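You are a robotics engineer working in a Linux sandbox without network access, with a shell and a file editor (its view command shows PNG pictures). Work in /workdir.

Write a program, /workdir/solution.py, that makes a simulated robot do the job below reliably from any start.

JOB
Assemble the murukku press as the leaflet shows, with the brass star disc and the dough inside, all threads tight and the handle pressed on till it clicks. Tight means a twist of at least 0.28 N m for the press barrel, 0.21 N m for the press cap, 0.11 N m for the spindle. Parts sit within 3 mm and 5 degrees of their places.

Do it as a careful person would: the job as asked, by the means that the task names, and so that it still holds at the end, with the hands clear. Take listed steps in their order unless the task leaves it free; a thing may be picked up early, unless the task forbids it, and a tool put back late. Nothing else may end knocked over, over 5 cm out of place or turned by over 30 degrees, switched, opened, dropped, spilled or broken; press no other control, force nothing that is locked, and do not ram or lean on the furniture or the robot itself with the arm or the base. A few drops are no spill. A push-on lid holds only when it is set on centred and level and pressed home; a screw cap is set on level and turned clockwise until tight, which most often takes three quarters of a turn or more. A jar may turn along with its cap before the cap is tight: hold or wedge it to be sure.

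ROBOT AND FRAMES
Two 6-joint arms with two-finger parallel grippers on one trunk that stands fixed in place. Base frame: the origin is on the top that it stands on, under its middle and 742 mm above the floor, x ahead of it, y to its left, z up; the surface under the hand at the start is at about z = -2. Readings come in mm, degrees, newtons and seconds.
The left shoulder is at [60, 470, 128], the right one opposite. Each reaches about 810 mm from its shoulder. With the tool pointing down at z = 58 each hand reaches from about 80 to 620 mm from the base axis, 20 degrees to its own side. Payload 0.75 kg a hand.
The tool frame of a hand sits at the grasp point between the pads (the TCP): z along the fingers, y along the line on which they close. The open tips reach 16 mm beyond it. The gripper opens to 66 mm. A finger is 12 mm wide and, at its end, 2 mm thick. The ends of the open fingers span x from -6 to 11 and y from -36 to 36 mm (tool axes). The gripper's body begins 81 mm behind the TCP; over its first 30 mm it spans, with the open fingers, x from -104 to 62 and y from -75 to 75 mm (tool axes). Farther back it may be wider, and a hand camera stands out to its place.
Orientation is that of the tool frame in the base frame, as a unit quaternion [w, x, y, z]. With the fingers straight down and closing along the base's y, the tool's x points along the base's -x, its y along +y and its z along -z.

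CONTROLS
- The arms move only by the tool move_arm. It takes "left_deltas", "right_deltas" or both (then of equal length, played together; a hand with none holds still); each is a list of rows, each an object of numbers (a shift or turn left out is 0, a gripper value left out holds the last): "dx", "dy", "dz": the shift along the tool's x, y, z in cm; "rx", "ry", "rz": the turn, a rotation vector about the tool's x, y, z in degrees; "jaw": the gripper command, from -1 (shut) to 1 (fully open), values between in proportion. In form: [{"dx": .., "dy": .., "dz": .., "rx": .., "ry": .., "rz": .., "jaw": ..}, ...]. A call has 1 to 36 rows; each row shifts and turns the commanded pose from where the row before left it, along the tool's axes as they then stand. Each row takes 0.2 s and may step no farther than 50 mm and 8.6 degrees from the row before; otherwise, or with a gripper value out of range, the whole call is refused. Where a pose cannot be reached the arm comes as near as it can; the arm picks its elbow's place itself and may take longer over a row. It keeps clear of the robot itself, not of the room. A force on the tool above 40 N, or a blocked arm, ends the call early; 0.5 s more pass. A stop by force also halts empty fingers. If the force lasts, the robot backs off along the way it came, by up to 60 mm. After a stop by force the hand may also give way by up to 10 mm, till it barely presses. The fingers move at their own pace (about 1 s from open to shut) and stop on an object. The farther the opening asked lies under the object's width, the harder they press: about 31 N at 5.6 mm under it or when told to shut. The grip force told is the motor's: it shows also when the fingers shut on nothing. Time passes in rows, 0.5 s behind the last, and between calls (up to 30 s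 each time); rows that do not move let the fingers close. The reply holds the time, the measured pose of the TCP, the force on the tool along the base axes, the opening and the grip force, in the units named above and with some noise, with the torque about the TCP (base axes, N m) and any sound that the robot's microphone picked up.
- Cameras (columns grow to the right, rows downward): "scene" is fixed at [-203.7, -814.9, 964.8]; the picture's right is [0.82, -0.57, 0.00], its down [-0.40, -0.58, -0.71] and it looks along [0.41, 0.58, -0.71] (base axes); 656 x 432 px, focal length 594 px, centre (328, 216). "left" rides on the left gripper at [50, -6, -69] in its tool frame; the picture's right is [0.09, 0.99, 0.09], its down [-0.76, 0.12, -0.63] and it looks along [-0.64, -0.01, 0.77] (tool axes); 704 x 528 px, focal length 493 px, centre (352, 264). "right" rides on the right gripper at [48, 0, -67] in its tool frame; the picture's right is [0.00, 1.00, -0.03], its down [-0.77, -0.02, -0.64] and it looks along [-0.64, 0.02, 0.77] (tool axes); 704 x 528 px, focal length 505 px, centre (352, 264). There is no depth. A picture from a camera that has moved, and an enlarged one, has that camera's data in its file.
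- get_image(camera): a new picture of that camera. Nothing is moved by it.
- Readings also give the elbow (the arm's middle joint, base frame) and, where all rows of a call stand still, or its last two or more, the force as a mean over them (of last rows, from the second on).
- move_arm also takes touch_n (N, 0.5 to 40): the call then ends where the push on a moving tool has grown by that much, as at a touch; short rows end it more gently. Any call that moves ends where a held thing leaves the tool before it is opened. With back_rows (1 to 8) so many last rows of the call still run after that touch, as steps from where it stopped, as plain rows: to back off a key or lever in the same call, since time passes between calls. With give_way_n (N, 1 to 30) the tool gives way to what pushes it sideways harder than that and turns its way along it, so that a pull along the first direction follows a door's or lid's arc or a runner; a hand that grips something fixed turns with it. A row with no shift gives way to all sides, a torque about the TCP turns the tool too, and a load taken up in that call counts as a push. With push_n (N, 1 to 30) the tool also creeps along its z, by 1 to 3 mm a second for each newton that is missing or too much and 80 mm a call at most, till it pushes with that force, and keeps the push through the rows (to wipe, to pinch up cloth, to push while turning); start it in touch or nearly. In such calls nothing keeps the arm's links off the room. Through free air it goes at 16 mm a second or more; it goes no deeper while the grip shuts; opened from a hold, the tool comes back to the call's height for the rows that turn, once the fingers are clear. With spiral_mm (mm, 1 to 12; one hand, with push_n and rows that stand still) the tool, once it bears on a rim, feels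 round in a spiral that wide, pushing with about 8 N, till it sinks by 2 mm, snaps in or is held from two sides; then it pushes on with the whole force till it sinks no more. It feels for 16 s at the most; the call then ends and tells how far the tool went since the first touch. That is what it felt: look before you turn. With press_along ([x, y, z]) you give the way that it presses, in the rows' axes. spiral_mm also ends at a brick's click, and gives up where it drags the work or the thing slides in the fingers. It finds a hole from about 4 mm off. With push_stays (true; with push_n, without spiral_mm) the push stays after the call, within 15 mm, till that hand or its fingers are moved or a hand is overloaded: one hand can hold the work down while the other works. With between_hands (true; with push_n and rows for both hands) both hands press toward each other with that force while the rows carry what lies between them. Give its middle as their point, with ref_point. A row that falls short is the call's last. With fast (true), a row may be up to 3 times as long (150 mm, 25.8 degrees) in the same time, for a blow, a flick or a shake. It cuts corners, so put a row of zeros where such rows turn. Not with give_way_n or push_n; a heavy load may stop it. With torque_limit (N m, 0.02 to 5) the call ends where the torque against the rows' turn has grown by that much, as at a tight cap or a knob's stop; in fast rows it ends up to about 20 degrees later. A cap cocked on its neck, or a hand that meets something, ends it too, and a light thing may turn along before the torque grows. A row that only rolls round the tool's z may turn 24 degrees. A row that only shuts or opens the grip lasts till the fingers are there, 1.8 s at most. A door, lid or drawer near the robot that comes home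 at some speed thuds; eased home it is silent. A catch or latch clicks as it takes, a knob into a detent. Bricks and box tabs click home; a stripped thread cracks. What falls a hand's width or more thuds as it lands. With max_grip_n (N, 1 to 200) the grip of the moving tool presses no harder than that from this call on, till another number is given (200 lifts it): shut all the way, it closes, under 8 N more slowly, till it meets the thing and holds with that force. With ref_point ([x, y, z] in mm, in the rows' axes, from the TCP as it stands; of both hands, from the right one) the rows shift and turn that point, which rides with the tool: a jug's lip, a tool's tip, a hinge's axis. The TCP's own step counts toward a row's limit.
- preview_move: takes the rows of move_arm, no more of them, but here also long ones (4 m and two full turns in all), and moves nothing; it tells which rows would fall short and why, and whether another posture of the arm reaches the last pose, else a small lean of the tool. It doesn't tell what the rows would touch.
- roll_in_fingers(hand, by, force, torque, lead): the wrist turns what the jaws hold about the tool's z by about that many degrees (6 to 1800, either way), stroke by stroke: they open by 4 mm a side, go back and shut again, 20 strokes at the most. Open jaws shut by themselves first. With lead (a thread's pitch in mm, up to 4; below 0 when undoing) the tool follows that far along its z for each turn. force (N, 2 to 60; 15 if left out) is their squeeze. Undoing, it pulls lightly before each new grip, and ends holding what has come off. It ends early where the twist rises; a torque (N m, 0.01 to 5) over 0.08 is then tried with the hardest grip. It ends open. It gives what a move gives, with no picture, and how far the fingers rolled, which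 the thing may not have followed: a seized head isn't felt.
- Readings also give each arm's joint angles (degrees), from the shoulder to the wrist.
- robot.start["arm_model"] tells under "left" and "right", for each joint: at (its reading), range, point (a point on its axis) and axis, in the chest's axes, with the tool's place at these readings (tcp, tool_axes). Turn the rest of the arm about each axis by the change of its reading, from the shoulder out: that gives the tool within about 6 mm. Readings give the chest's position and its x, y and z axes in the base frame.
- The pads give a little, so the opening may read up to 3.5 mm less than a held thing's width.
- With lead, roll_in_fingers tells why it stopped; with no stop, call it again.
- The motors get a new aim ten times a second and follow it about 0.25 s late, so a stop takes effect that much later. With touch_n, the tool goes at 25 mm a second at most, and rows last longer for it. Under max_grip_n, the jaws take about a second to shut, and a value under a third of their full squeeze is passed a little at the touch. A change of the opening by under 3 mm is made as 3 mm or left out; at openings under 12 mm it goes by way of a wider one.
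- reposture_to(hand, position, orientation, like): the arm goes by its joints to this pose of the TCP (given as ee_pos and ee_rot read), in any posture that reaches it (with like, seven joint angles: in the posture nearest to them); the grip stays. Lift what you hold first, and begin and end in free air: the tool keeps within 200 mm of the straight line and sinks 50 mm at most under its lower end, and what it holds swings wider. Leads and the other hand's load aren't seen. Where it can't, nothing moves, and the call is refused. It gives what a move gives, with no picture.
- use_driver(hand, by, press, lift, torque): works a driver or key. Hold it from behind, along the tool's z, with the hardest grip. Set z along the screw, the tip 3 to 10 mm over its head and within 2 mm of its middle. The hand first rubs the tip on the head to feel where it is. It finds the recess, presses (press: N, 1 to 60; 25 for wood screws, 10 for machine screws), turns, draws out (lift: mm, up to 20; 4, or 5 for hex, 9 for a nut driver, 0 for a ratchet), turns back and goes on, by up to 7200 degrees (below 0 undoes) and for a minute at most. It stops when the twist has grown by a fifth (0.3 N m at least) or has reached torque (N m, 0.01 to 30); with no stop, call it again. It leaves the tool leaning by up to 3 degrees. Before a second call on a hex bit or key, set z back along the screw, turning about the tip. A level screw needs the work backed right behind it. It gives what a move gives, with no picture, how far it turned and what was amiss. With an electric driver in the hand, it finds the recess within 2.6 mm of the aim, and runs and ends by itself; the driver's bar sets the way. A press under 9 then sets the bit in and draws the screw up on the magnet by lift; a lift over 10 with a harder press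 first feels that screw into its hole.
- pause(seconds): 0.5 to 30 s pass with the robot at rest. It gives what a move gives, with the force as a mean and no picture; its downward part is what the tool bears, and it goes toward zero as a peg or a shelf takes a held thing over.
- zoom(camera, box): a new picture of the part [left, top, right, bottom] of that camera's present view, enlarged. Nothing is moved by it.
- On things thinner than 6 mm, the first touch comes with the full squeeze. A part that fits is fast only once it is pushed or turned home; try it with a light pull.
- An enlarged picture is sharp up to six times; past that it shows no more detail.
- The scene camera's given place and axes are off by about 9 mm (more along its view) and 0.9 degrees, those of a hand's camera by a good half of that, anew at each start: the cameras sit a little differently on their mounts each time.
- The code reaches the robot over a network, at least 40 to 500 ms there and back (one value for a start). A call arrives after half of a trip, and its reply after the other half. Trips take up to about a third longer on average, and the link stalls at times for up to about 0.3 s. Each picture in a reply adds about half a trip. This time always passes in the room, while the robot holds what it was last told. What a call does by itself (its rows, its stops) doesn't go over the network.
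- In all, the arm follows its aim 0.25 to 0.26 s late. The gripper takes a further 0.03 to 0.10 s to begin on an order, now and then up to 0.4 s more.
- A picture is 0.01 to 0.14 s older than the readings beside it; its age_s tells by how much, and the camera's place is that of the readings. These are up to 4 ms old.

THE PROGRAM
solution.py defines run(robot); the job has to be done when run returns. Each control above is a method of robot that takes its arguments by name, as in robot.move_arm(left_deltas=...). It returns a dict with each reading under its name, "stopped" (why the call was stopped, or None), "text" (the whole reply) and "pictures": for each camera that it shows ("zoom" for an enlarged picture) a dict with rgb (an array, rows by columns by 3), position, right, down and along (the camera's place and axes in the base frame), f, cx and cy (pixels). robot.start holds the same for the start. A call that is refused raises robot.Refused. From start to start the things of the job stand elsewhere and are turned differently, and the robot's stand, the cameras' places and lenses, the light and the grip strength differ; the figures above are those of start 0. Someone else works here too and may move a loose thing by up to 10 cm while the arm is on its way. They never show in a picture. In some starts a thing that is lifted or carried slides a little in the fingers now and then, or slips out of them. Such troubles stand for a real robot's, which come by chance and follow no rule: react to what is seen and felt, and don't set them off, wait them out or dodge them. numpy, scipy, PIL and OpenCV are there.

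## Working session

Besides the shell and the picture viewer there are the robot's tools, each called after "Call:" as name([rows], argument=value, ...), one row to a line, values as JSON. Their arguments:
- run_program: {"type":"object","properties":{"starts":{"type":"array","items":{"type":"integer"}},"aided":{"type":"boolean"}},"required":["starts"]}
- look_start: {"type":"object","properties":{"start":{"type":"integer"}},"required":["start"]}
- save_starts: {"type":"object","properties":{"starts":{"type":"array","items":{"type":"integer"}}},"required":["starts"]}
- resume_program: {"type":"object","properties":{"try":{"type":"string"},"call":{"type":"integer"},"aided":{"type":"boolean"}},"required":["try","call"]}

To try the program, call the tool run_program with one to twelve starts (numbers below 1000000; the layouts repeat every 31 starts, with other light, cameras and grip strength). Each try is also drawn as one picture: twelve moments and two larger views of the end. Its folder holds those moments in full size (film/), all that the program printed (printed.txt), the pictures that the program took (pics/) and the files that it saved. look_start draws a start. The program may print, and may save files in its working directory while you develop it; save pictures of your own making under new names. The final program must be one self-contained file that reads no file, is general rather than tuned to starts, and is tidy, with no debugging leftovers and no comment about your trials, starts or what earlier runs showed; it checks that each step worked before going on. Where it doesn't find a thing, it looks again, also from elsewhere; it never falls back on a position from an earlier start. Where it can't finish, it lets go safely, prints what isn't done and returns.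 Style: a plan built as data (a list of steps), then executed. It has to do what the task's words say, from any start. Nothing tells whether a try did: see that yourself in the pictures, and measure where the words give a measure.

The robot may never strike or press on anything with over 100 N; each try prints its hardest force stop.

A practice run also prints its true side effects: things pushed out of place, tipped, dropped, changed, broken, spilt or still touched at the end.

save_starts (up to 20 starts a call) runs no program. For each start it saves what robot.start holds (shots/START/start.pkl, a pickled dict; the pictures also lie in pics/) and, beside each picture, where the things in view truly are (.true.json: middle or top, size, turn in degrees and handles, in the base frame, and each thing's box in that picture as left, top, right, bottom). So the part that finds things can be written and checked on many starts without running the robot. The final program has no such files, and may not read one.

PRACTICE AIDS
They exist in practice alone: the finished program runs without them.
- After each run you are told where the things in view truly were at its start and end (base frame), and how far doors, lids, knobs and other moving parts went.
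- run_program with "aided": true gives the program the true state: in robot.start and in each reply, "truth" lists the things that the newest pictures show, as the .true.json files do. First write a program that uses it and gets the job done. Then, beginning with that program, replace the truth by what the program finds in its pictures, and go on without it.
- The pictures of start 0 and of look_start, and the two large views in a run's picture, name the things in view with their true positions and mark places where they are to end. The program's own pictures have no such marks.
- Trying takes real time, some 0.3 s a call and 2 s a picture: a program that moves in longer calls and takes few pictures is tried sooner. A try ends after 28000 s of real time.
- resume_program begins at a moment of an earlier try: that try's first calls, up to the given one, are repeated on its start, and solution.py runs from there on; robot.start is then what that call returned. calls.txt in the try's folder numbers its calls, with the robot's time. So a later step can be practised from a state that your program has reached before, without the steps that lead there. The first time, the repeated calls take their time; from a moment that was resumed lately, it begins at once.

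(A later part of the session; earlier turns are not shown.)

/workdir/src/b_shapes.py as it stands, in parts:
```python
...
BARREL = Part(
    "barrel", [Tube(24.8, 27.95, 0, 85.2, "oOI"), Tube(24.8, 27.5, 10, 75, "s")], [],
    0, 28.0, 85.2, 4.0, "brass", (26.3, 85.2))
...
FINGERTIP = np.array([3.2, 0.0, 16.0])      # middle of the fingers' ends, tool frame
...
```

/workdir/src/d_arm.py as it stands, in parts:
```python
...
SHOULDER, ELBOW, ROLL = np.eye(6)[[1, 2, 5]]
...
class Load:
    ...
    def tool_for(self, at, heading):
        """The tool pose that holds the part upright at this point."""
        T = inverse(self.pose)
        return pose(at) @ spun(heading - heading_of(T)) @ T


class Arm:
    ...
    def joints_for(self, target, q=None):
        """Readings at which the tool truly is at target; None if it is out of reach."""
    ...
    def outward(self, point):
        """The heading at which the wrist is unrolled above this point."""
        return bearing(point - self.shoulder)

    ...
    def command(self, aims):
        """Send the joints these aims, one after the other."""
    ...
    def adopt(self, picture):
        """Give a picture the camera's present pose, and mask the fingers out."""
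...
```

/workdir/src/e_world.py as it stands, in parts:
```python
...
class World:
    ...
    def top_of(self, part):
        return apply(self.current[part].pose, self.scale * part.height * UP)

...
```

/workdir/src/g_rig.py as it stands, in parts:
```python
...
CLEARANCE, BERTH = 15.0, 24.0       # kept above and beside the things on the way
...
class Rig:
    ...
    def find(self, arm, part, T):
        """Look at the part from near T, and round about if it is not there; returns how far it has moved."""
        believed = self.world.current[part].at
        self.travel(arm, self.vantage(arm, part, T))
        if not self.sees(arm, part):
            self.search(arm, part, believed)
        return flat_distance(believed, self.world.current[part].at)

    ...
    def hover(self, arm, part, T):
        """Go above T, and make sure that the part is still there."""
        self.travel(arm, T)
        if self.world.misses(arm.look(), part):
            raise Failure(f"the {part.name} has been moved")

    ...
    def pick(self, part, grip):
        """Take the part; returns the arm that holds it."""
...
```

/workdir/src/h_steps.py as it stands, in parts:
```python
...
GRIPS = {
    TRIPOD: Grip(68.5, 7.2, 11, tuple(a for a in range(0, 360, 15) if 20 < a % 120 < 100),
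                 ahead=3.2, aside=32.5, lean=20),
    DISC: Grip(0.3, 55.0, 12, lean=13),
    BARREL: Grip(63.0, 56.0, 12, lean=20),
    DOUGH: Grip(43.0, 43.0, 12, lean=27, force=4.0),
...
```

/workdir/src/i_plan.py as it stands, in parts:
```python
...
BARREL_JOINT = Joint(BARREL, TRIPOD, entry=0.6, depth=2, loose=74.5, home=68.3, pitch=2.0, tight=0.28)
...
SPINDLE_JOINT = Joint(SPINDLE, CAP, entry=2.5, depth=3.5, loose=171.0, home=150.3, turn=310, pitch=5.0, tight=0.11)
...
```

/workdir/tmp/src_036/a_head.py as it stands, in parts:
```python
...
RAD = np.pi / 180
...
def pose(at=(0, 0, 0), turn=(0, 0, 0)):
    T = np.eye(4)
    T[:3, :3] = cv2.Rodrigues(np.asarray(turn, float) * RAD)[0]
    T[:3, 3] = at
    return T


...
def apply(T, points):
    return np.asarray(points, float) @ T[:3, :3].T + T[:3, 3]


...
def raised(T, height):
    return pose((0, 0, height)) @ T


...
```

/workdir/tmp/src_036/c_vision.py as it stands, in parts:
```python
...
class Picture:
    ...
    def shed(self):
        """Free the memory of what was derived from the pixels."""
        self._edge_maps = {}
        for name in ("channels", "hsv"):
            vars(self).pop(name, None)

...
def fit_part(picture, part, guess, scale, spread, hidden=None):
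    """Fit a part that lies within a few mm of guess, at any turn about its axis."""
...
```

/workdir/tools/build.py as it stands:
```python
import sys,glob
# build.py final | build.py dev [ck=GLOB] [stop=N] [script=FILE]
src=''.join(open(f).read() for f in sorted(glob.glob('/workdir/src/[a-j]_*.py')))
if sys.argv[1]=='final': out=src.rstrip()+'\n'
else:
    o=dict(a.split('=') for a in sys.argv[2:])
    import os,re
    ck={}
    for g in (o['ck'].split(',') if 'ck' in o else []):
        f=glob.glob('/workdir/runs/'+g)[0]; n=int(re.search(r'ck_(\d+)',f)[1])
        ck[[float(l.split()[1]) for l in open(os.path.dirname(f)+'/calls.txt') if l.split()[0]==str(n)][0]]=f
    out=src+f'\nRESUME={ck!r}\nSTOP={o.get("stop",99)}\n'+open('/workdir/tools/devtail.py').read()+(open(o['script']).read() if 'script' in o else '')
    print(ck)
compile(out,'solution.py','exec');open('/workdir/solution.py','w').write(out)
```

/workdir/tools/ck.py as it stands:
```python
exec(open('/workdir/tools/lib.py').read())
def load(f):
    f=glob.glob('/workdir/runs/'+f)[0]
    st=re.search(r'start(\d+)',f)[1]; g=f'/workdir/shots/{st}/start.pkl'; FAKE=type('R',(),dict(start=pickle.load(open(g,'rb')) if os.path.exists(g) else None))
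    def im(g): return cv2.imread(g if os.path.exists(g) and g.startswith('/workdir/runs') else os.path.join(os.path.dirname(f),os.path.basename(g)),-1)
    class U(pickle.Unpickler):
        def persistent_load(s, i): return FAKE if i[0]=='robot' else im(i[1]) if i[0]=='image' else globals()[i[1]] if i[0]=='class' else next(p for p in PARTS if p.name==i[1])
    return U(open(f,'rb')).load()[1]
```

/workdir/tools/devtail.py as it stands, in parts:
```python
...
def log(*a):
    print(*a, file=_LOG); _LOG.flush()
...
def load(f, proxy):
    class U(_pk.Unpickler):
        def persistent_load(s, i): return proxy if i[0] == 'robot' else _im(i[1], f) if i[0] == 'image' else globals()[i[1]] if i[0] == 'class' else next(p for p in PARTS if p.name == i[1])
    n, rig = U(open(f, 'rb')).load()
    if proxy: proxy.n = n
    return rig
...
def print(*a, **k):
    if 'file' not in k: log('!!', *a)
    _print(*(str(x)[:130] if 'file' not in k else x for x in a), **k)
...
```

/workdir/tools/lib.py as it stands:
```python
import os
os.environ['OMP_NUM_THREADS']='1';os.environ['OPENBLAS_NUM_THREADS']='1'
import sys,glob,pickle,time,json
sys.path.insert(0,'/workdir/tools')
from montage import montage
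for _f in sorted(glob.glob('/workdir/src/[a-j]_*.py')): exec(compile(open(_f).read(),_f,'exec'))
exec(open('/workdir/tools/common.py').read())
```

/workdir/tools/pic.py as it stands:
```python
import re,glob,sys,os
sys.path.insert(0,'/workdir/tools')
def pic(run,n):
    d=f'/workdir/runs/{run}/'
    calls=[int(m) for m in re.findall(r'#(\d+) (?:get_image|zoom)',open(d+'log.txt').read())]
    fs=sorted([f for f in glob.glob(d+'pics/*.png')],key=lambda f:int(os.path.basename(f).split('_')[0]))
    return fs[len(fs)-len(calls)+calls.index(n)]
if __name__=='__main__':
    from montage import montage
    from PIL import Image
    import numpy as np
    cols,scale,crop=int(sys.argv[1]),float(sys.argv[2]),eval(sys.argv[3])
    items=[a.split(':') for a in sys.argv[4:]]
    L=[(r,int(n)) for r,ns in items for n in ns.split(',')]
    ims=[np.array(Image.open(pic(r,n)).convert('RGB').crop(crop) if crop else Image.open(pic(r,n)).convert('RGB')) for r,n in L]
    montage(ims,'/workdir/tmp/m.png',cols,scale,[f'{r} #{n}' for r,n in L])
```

View /workdir/tmp/m.png

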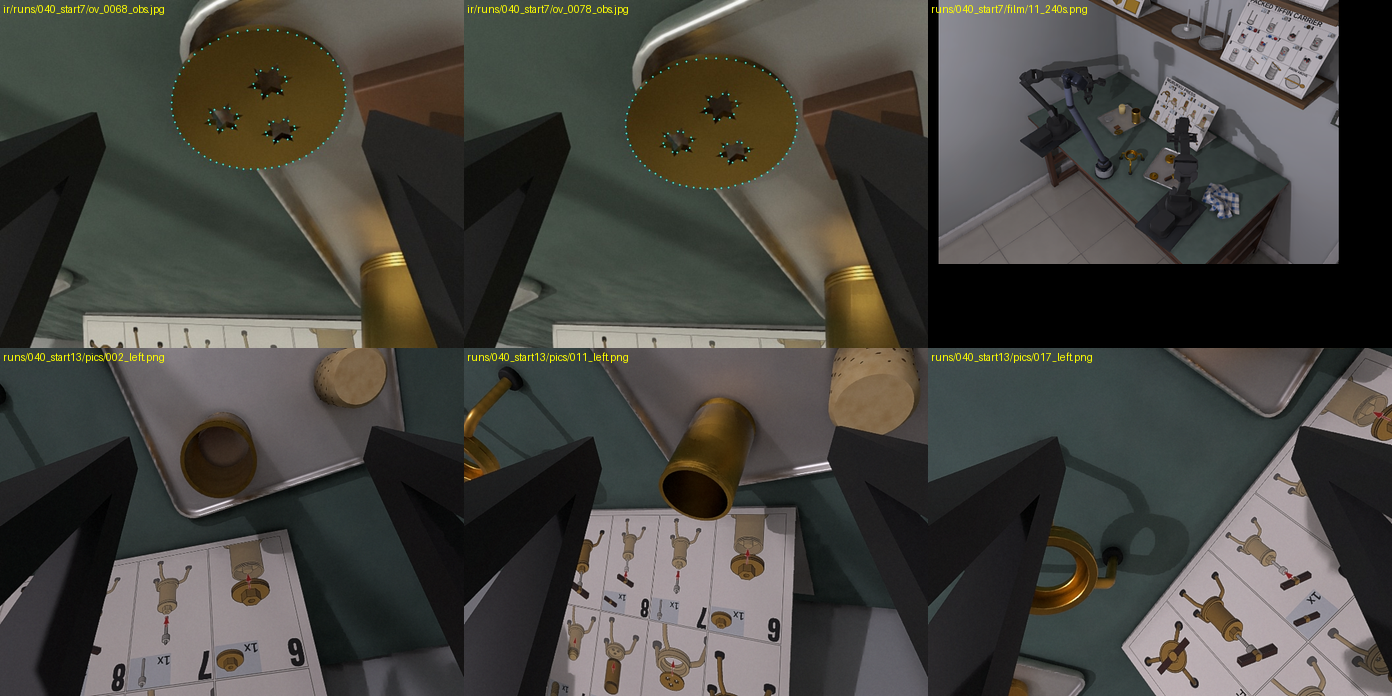

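```bash
cd /workdir && cat > dev/glide.py <<'E'
def script(rig):
    world = rig.world
    joint = BARREL_JOINT if rig.done < 5 else SPINDLE_JOINT
    grip = GRIPS[joint.part]
    arm = rig.pick(joint.part, grip); load = arm.load
    def aimed(shift=0):
        mouth = world.top_of(joint.base)
        return load.tool_for(mouth + shift, arm.outward(mouth) + joint.turn / 2)
    rig.find(arm, joint.base, raised(aimed(), CLEARANCE)); rig.hover(arm, joint.base, aimed())
    for name, run_up, steps, way in (('A', np.array([.3, .5, .5, .8, .8, 1]), 5, np.array([1, 1, 1, 1, 1, 1])),
                                     ('B', np.array([.3, .5, .5, .8, .8, 1]), 10, np.array([1, 1, 1, 1, 1, 1])),
                                     ('C', np.array([.6, 1, 1, 1.5, 1.5, 1.5]), 7, np.array([1, 1, 1, -1, -1, 1])),
                                     ('D', np.array([.3, 1, .5, .8, .8, 1]), 5, np.array([1, 1, -1, 1, 1, 1]))):
        target = aimed(np.r_[np.random.randn(2), 14])
        goal = arm.joints_for(target, arm.q)
        aim = goal - arm.sag + way * arm.lag
        for k in range(5):
            back = aim - way * (2 * arm.lag + run_up)
            arm.command([(arm.aim + back) / 2, back, back, *(aim - way * run_up * s for s in np.linspace(1.3, 0, steps + 1))])
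            log('  GLIDE', name, k, apply(arm.tool, load.foot) - apply(target, load.foot), arm.q - goal)
            if k < 3: aim = aim + goal - arm.q
        arm.drive = way * 1.0
        p, q = apply(arm.tool, load.foot), arm.q
        arm.command([aim + s * SHOULDER for s in np.linspace(0, 0.7, 5)])
        log('  GDIP', name, apply(arm.tool, load.foot) - p, arm.q - q)
E
python tools/build.py dev ck='040_start11/ck_*_s2*,036_start4/ck_*_s8*' script=dev/glide.py
```

```text
{183.4: '/workdir/runs/040_start11/ck_0075_s2.pkl', 756.9: '/workdir/runs/036_start4/ck_0381_s8.pkl'}
```

Call:
resume_program(try="040_start11", call=75, aided=true)

```text
start 11: the program ran to its end; ended at 276 s after 39 calls; force stops 0; side effects: press barrel is still touched; picture: runs/041_start11/film.png
truly, at the start (base frame, mm): press tripod middle [350.0, -57.0, 35.0], turned 19.0 degrees; star disc middle [300.0, 204.0, 6.0], turned -98.0 degrees; dough roll middle [421.0, 277.0, 28.0], turned -72.0 degrees; piston middle [271.0, -246.0, 11.0], turned 24.0 degrees; press barrel middle [431.0, 201.0, 43.0], turned -139.0 degrees; press cap middle [404.0, -296.0, 12.0], turned -122.0 degrees; spindle middle [402.0, -374.0, 51.0], turned 129.0 degrees; wooden handle middle [274.0, -373.0, 7.0], turned -24.0 degrees; disc tray middle [376.0, 244.0, -1.0], turned -101.0 degrees; noodle disc middle [319.0, 305.0, 6.0], turned -101.0 degrees; spindle tray middle [323.0, -319.0, 12.0], turned -102.0 degrees; murukku press leaflet middle [620.0, 16.0, 126.0], turned -98.0 degrees
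truly, at the end (base frame, mm): press tripod middle [133.0, -70.0, 35.0], turned 30.0 degrees; star disc middle [144.0, -87.0, 66.0], turned -130.0 degrees; dough roll middle [421.0, 277.0, 28.0], turned -72.0 degrees; piston middle [271.0, -246.0, 11.0], turned 24.0 degrees; press barrel middle [144.0, -87.0, 132.0], turned -176.0 degrees; press cap middle [404.0, -296.0, 12.0], turned -122.0 degrees; spindle middle [402.0, -374.0, 51.0], turned 129.0 degrees; wooden handle middle [274.0, -373.0, 7.0], turned -24.0 degrees; spindle tray middle [323.0, -319.0, 12.0], turned -102.0 degrees; napkin middle [239.0, -606.0, 16.0], its own corners [[243.0, -587.0, -6.0], [214.0, -703.0, 2.0], [247.0, -724.0, -6.0], [333.0, -502.0, -6.0]], 30% lying open; disc tray middle [376.0, 244.0, -1.0], turned -101.0 degrees
```

Call:
resume_program(try="036_start4", call=381, aided=true)

```text
start 4: the program ran to its end; ended at 868 s after 42 calls; force stops 0; side effects: press spindle is still touched; picture: runs/042_start4/film.png
truly, at the start (base frame, mm): press tripod middle [414.0, 16.0, 39.0], turned 159.0 degrees; star disc middle [295.0, 317.0, 10.0], turned -117.0 degrees; dough roll middle [438.0, 355.0, 32.0], turned -128.0 degrees; piston middle [220.0, -182.0, 15.0], turned -51.0 degrees; press barrel middle [425.0, 256.0, 47.0], turned -96.0 degrees; press cap middle [406.0, -185.0, 16.0], turned -42.0 degrees; spindle middle [368.0, -309.0, 54.0], turned -69.0 degrees; wooden handle middle [255.0, -295.0, 11.0], turned 153.0 degrees; spindle tray middle [321.0, -241.0, 16.0], turned -96.0 degrees; disc tray middle [379.0, 348.0, 3.0], turned -107.0 degrees; noodle disc middle [328.0, 418.0, 10.0], turned -107.0 degrees; murukku press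 leaflet middle [633.0, 139.0, 130.0], turned -94.0 degrees
truly, at the end (base frame, mm): press tripod middle [128.0, -102.0, 39.0], turned 149.0 degrees; piston middle [137.0, -85.0, 146.0], turned -12.0 degrees; press barrel middle [138.0, -85.0, 117.0], turned -170.0 degrees; press cap middle [138.0, -85.0, 169.0], turned 59.0 degrees; spindle middle [136.0, -87.0, 244.0], turned 141.0 degrees; wooden handle middle [251.0, -310.0, 11.0], turned 157.0 degrees; noodle disc middle [328.0, 418.0, 10.0], turned -107.0 degrees; disc tray middle [379.0, 348.0, 3.0], turned -107.0 degrees; spindle tray middle [313.0, -252.0, 16.0], turned -91.0 degrees
```

```bash
cd /workdir && for r in runs/041* runs/042*; do echo $r; grep "GLIDE\|GDIP" $r/log.txt | sed 's/  */ /g; s/\[ /[/g; s/ 0\./ ./g; s/-0\./-./g; s/GLIDE //'; done
```

```text
runs/041_start11
 A 0 [-.6 3.04 -5.51] [0.14 .15 .63 -.27 -.03 .2 ]
 A 1 [-.93 -1.37 1.18] [0.09 .18 -.5 .05 .23 .02]
 A 2 [0.46 .71 -3.3 ] [-.09 .14 .34 .06 -.24 .03]
 A 3 [1.19 .39 .13] [-.07 .17 -.35 -.13 .38 .04]
 A 4 [0.48 -.36 -.46] [0.02 .18 -.21 -.12 .1 -.18]
 GDIP A [-1.06 2.52 -4.59] [0.05 .4 .03 . .47 .42]
 B 0 [-.86 1.7 -7.11] [0.21 .66 .07 -.33 .21 .42]
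 B 1 [0.58 2.14 -7.08] [-.07 .64 .08 -. .24 -.36]
 B 2 [-.59 -.42 1.99] [0.08 -.2 . -.04 -.04 .06]
 B 3 [1.47 -1.41 4.07] [-.08 -.19 -.35 -.11 .04 .23]
 B 4 [-.36 .07 .68] [-.15 -.19 .22 .36 -.17 .19]
 GDIP B [-.98 .82 -.51] [0.2 .02 .02 -.26 .18 .22]
 C 0 [-.83 -.12 -2.33] [0.24 .29 -.09 -.35 .05 .45]
 C 1 [0.07 .42 -4.89] [-.17 .3 .37 .36 -.34 -.43]
 C 2 [0.4 .27 -1.34] [-.15 .31 -.32 .23 .32 -.24]
 C 3 [-.06 .14 -1. ] [0.01 .31 -.38 -.02 .38 .1 ]
 C 4 [0.9 .71 -1.47] [-.03 -.15 .53 -.15 -.41 .07]
 GDIP C [-1.24 1.85 -2.54] [0.23 .14 .14 -.29 .26 .2 ]
 D 0 [0.16 .28 .66] [0.16 .08 -.28 -.38 .32 .19]
 D 1 [-.34 -.75 -1.29] [-.05 .18 -.05 .2 -.12 -.04]
 D 2 [0.64 -.22 -1.18] [0.03 .21 -.15 -.19 .05 .08]
 D 3 [-.38 .49 -4.16] [-.03 .19 .42 .12 -.35 -. ]
 D 4 [0.21 .9 -2.19] [-. .19 .03 -.07 .12 .09]
 GDIP D [-.49 .2 -1.2 ] [0.02 .16 -.08 .05 .11 .07]
runs/042_start4
 A 0 [0.02 .33 -.86] [0.12 .37 -.33 -.16 .27 -.02]
 A 1 [0.54 .58 1.25] [0.12 -.15 -.05 -.26 -.13 .25]
 A 2 [-.41 -1.64 -2.62] [-.13 .32 .09 .2 .35 -.31]
 A 3 [-.42 .78 1.91] [-.05 -.39 .16 .18 -.35 .17]
 A 4 [-.59 1.03 2.2 ] [0.13 -.45 .17 -.02 -.42 .28]
 GDIP A [-.35 -.32 -6.66] [-. .77 .27 .06 .06 -.03]
 B 0 [-.03 -.76 -1.56] [0.07 .19 .05 -.12 .16 -.01]
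 B 1 [-1.69 -.39 -.55] [0.11 .06 .03 .17 .13 .04]
 B 2 [0.8 1.93 -.41] [-.01 .05 .01 -.07 -.4 .19]
 B 3 [1.43 -1.4 .53] [-.02 .04 -.16 -.32 .34 -.18]
 B 4 [0.2 -1.94 1.52] [-. .05 -.37 -.11 .65 .12]
 GDIP B [-.01 .54 -4.18] [0.02 .44 .24 . -.17 .01]
 C 0 [-1.15 1.39 -.35] [0.09 .36 -.42 .16 .18 .02]
 C 1 [0.89 -1.37 -.29] [-.01 -.35 .52 -.22 -.25 .11]
 C 2 [0.17 -.25 .74] [-.04 .19 -.4 . .39 -.05]
 C 3 [-.31 1.1 .23] [0.05 .06 -.12 .04 -.1 -.07]
 C 4 [-.18 1.07 .54] [-.01 .16 -.33 .09 .08 -.08]
 GDIP C [0.1 .67 -6.03] [0.02 .51 .5 -.02 -.39 .01]
 D 0 [0.45 .61 -.52] [0.2 .37 -.4 -.34 .25 -.03]
 D 1 [-1.11 -.96 .66] [0.09 -.18 .1 .05 .11 .53]
 D 2 [0.92 .6 -.83] [-.16 .13 -.01 .06 -.11 -.58]
 D 3 [0.04 -.58 -.31] [-.01 -.24 .39 -.02 -.24 .14]
 D 4 [-1.47 -.54 -.26] [0.21 -.36 .54 -.02 -.33 .41]
 GDIP D [-.4 .91 -3.69] [-.03 .89 -.47 .16 .41 . ]
```

```bash
cd /workdir && grep -H "left the tool" runs/0[2-4]*/log.txt | grep "#" | sed 's/runs.//; s/.log.txt//; s/ F\[.*\] o/ o/; s/the held thing.*measured one//; s/move_a {.//' | cut -c1-190; python - <<'E'
import re,glob,numpy as np
for f in sorted(glob.glob('/workdir/runs/0[2-4]*/log.txt')):
    L=open(f).read(); seen=set(); out=[]
    for m in re.finditer(r'LOAD (\w+).* moved \[([^\]]*)\]',L):
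        d=np.array(m[2].split(),float)
        if m[1] not in seen and np.linalg.norm(d)>2.3: out.append((m[1],d))
        seen.add(m[1])
    if out: print(f[14:-8],len(seen),out)
E
cat > tmp/lb.py <<'E'
exec(open('tools/ck.py').read())
from pic import pic
from PIL import Image
rig=load('040_start11/ck*s2*'); a=rig.left; s=rig.world.scale
p=copy(rig.overview[0]); p.shed(); vars(p).pop('noise',None); p.rgb=np.array(Image.open(pic('040_start11',126)).convert('RGB')); a.opening=59.1; a.adopt(p); p.camera=a.camera_mount
T=pose((30,.34,79.13),(0,180+23.3,0)); print(T[:2,2]/RAD)
ims=[]
for sw in (0,7,14,21,-7,-14):
    for sp in ((2,.6,2,2,2,5),(6,.6,6,2,6,5)):
        f=fit_part(p,BARREL,pose(FINGERTIP,(0,sw,0))@pose(-FINGERTIP)@T,s,sp); print(sw,f.pose[:3,3],f.pose[:2,2]/RAD,'%.2f'%f.quality,end=' | ')
    print()
E
python tmp/lb.py
```

```text
027_start0:   #38 t102 right_deltas': 11} p[201.8, -25.0, 105.2] o0.0 g21.1 STOP:stopped in row 8 (right hand): ']
032_start0:   #40 t108 right_deltas': 12} p[142.2, -60.2, 110.2] o0.0 g21.3 STOP:stopped in row 10 (right hand): ']
032_start0:   #82 t187 left_deltas': 22} p[290.3, 154.0, 44.8] o0.0 g22.5 STOP:stopped in row 4 (left hand): ']
032_start0:   #182 t352 right_deltas': 2} p[150.9, -68.1, 137.8] o0.0 g23.9 STOP:stopped in row 2 (right hand): ']
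032_start0:   #183 t353 right_deltas': 2} p[145.4, -66.3, 139.8] o0.0 g24.7 STOP:stopped in row 1 (right hand): ']
032_start20:   #261 t603 right_deltas': 2} p[173.6, -86.3, 150.6] o57.9 g30.7 STOP:stopped in row 2 (right hand): ']
035_start0:   #224 t416 left_deltas': 2, 'max_grip_n': 4.0} p[417.2, 256.3, 56.6] o36.9 g2.3 STOP:stopped in row 2 (left hand): ']
035_start0:   #236 t434 left_deltas': 2, 'max_grip_n': 4.0} p[417.1, 253.2, 58.1] o37.0 g1.7 STOP:stopped in row 2 (left hand): ']
035_start0:   #249 t453 left_deltas': 2, 'max_grip_n': 4.0} p[418.0, 253.4, 58.4] o37.0 g1.7 STOP:stopped in row 2 (left hand): ']
035_start0:   #260 t470 left_deltas': 2, 'max_grip_n': 4.0} p[417.7, 253.3, 58.5] o37.0 g1.4 STOP:stopped in row 2 (left hand): ']
035_start2:   #195 t388 left_deltas': 2, 'max_grip_n': 4.0} p[365.1, 297.5, 54.2] o39.4 g1.1 STOP:stopped in row 2 (left hand): ']
035_start2:   #206 t406 left_deltas': 2, 'max_grip_n': 4.0} p[364.4, 297.3, 52.4] o39.7 g1.4 STOP:stopped in row 2 (left hand): ']
035_start2:   #214 t419 left_deltas': 2, 'max_grip_n': 4.0} p[363.0, 298.1, 51.1] o39.7 g1.0 STOP:stopped in row 2 (left hand): ']
035_start2:   #222 t433 left_deltas': 2, 'max_grip_n': 4.0} p[364.3, 297.4, 52.3] o39.7 g1.8 STOP:stopped in row 2 (left hand): ']
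035_start20:   #210 t378 left_deltas': 2, 'max_grip_n': 4.0} p[410.1, 300.2, 58.3] o39.9 g1.6 STOP:stopped in row 2 (left hand): ']
035_start20:   #219 t391 left_deltas': 2, 'max_grip_n': 4.0} p[409.8, 300.6, 56.8] o39.9 g2.0 STOP:stopped in row 2 (left hand): ']
035_start20:   #228 t405 left_deltas': 2, 'max_grip_n': 4.0} p[409.8, 301.1, 57.4] o40.2 g1.5 STOP:stopped in row 2 (left hand): ']
035_start20:   #236 t418 left_deltas': 2, 'max_grip_n': 4.0} p[411.0, 302.1, 58.8] o40.2 g1.2 STOP:stopped in row 2 (left hand): ']
035_start4:   #230 t507 left_deltas': 2, 'max_grip_n': 4.0} p[433.9, 358.8, 66.4] o43.5 g1.0 STOP:stopped in row 2 (left hand): ']
035_start4:   #239 t523 left_deltas': 2, 'max_grip_n': 4.0} p[433.0, 357.6, 66.5] o43.9 g0.1 STOP:stopped in row 2 (left hand): ']
035_start4:   #240 t525 left_deltas': 2} p[433.0, 358.2, 66.6] o43.9 g1.1 STOP:stopped in row 2 (left hand): ']
035_start4:   #248 t540 left_deltas': 2, 'max_grip_n': 4.0} p[434.3, 358.9, 66.9] o42.8 g1.2 STOP:stopped in row 2 (left hand): ']
035_start4:   #257 t557 left_deltas': 2, 'max_grip_n': 4.0} p[433.5, 359.2, 65.8] o42.8 g1.5 STOP:stopped in row 2 (left hand): ']
036_start0:   #181 t360 left_deltas': 2, 'max_grip_n': 4.0} p[417.4, 251.6, 59.5] o37.2 g1.6 STOP:stopped in row 2 (left hand): ']
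036_start2:   #200 t383 left_deltas': 2, 'max_grip_n': 4.0} p[363.9, 297.8, 53.0] o39.4 g1.4 STOP:stopped in row 2 (left hand): ']
036_start20:   #278 t444 left_deltas': 2, 'max_grip_n': 4.0} p[346.2, 275.1, 60.8] o43.2 g1.4 STOP:stopped in row 2 (left hand): ']
036_start4:   #225 t487 left_deltas': 2, 'max_grip_n': 4.0} p[432.4, 355.0, 66.3] o42.8 g1.9 STOP:stopped in row 2 (left hand): ']
040_start17:   #191 t437 left_deltas': 2, 'max_grip_n': 4.0} p[291.2, 334.0, 57.5] o42.0 g1.5 STOP:stopped in row 2 (left hand): ']
040_start5:   #214 t434 left_deltas': 2, 'max_grip_n': 4.0} p[306.9, 311.3, 61.6] o42.2 g1.7 STOP:stopped in row 2 (left hand): ']
040_start7:   #59 t161 left_deltas': 24} p[246.4, 120.8, 40.1] o0.0 g25.2 STOP:stopped in row 8 (left hand): ']
030_start20 3 [('dough', array([-5.35,  0.31,  3.07]))]
031_start0 3 [('dough', array([-1.4 , -0.41,  1.85]))]
036_start0 7 [('piston', array([ 0.32, -0.02,  3.73]))]
040_start5 7 [('cap', array([ 0.75, -1.81,  2.19]))]
[-22.66   0.  ]
0 [33.37  0.64 79.12] [-24.66  -0.09] 0.44 | 0 [42.29  0.5  71.74] [-27.25   0.03] 0.68 | 
7 [42.36  0.32 71.63] [-30.38  -0.26] 0.89 | 7 [44.05  0.52 70.13] [-30.74  -0.33] 0.88 | 
14 [42.24  0.45 71.49] [-31.89  -0.33] 0.95 | 14 [42.14  0.45 71.57] [-31.86  -0.34] 0.95 | 
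21 [49.08  0.32 63.41] [-38.62  -0.56] 0.37 | 21 [41.81  0.28 69.99] [-36.7  -0.9] 0.48 | 
-7 [20.8   0.33 82.37] [-17.04   0.03] 0.38 | -7 [24.87  0.45 80.51] [-18.67  -0.36] 0.39 | 
-14 [14.21  0.51 84.45] [-8.93  0.72] 0.22 | -14 [14.44  0.39 84.49] [-9.12  0.73] 0.19 | 
```

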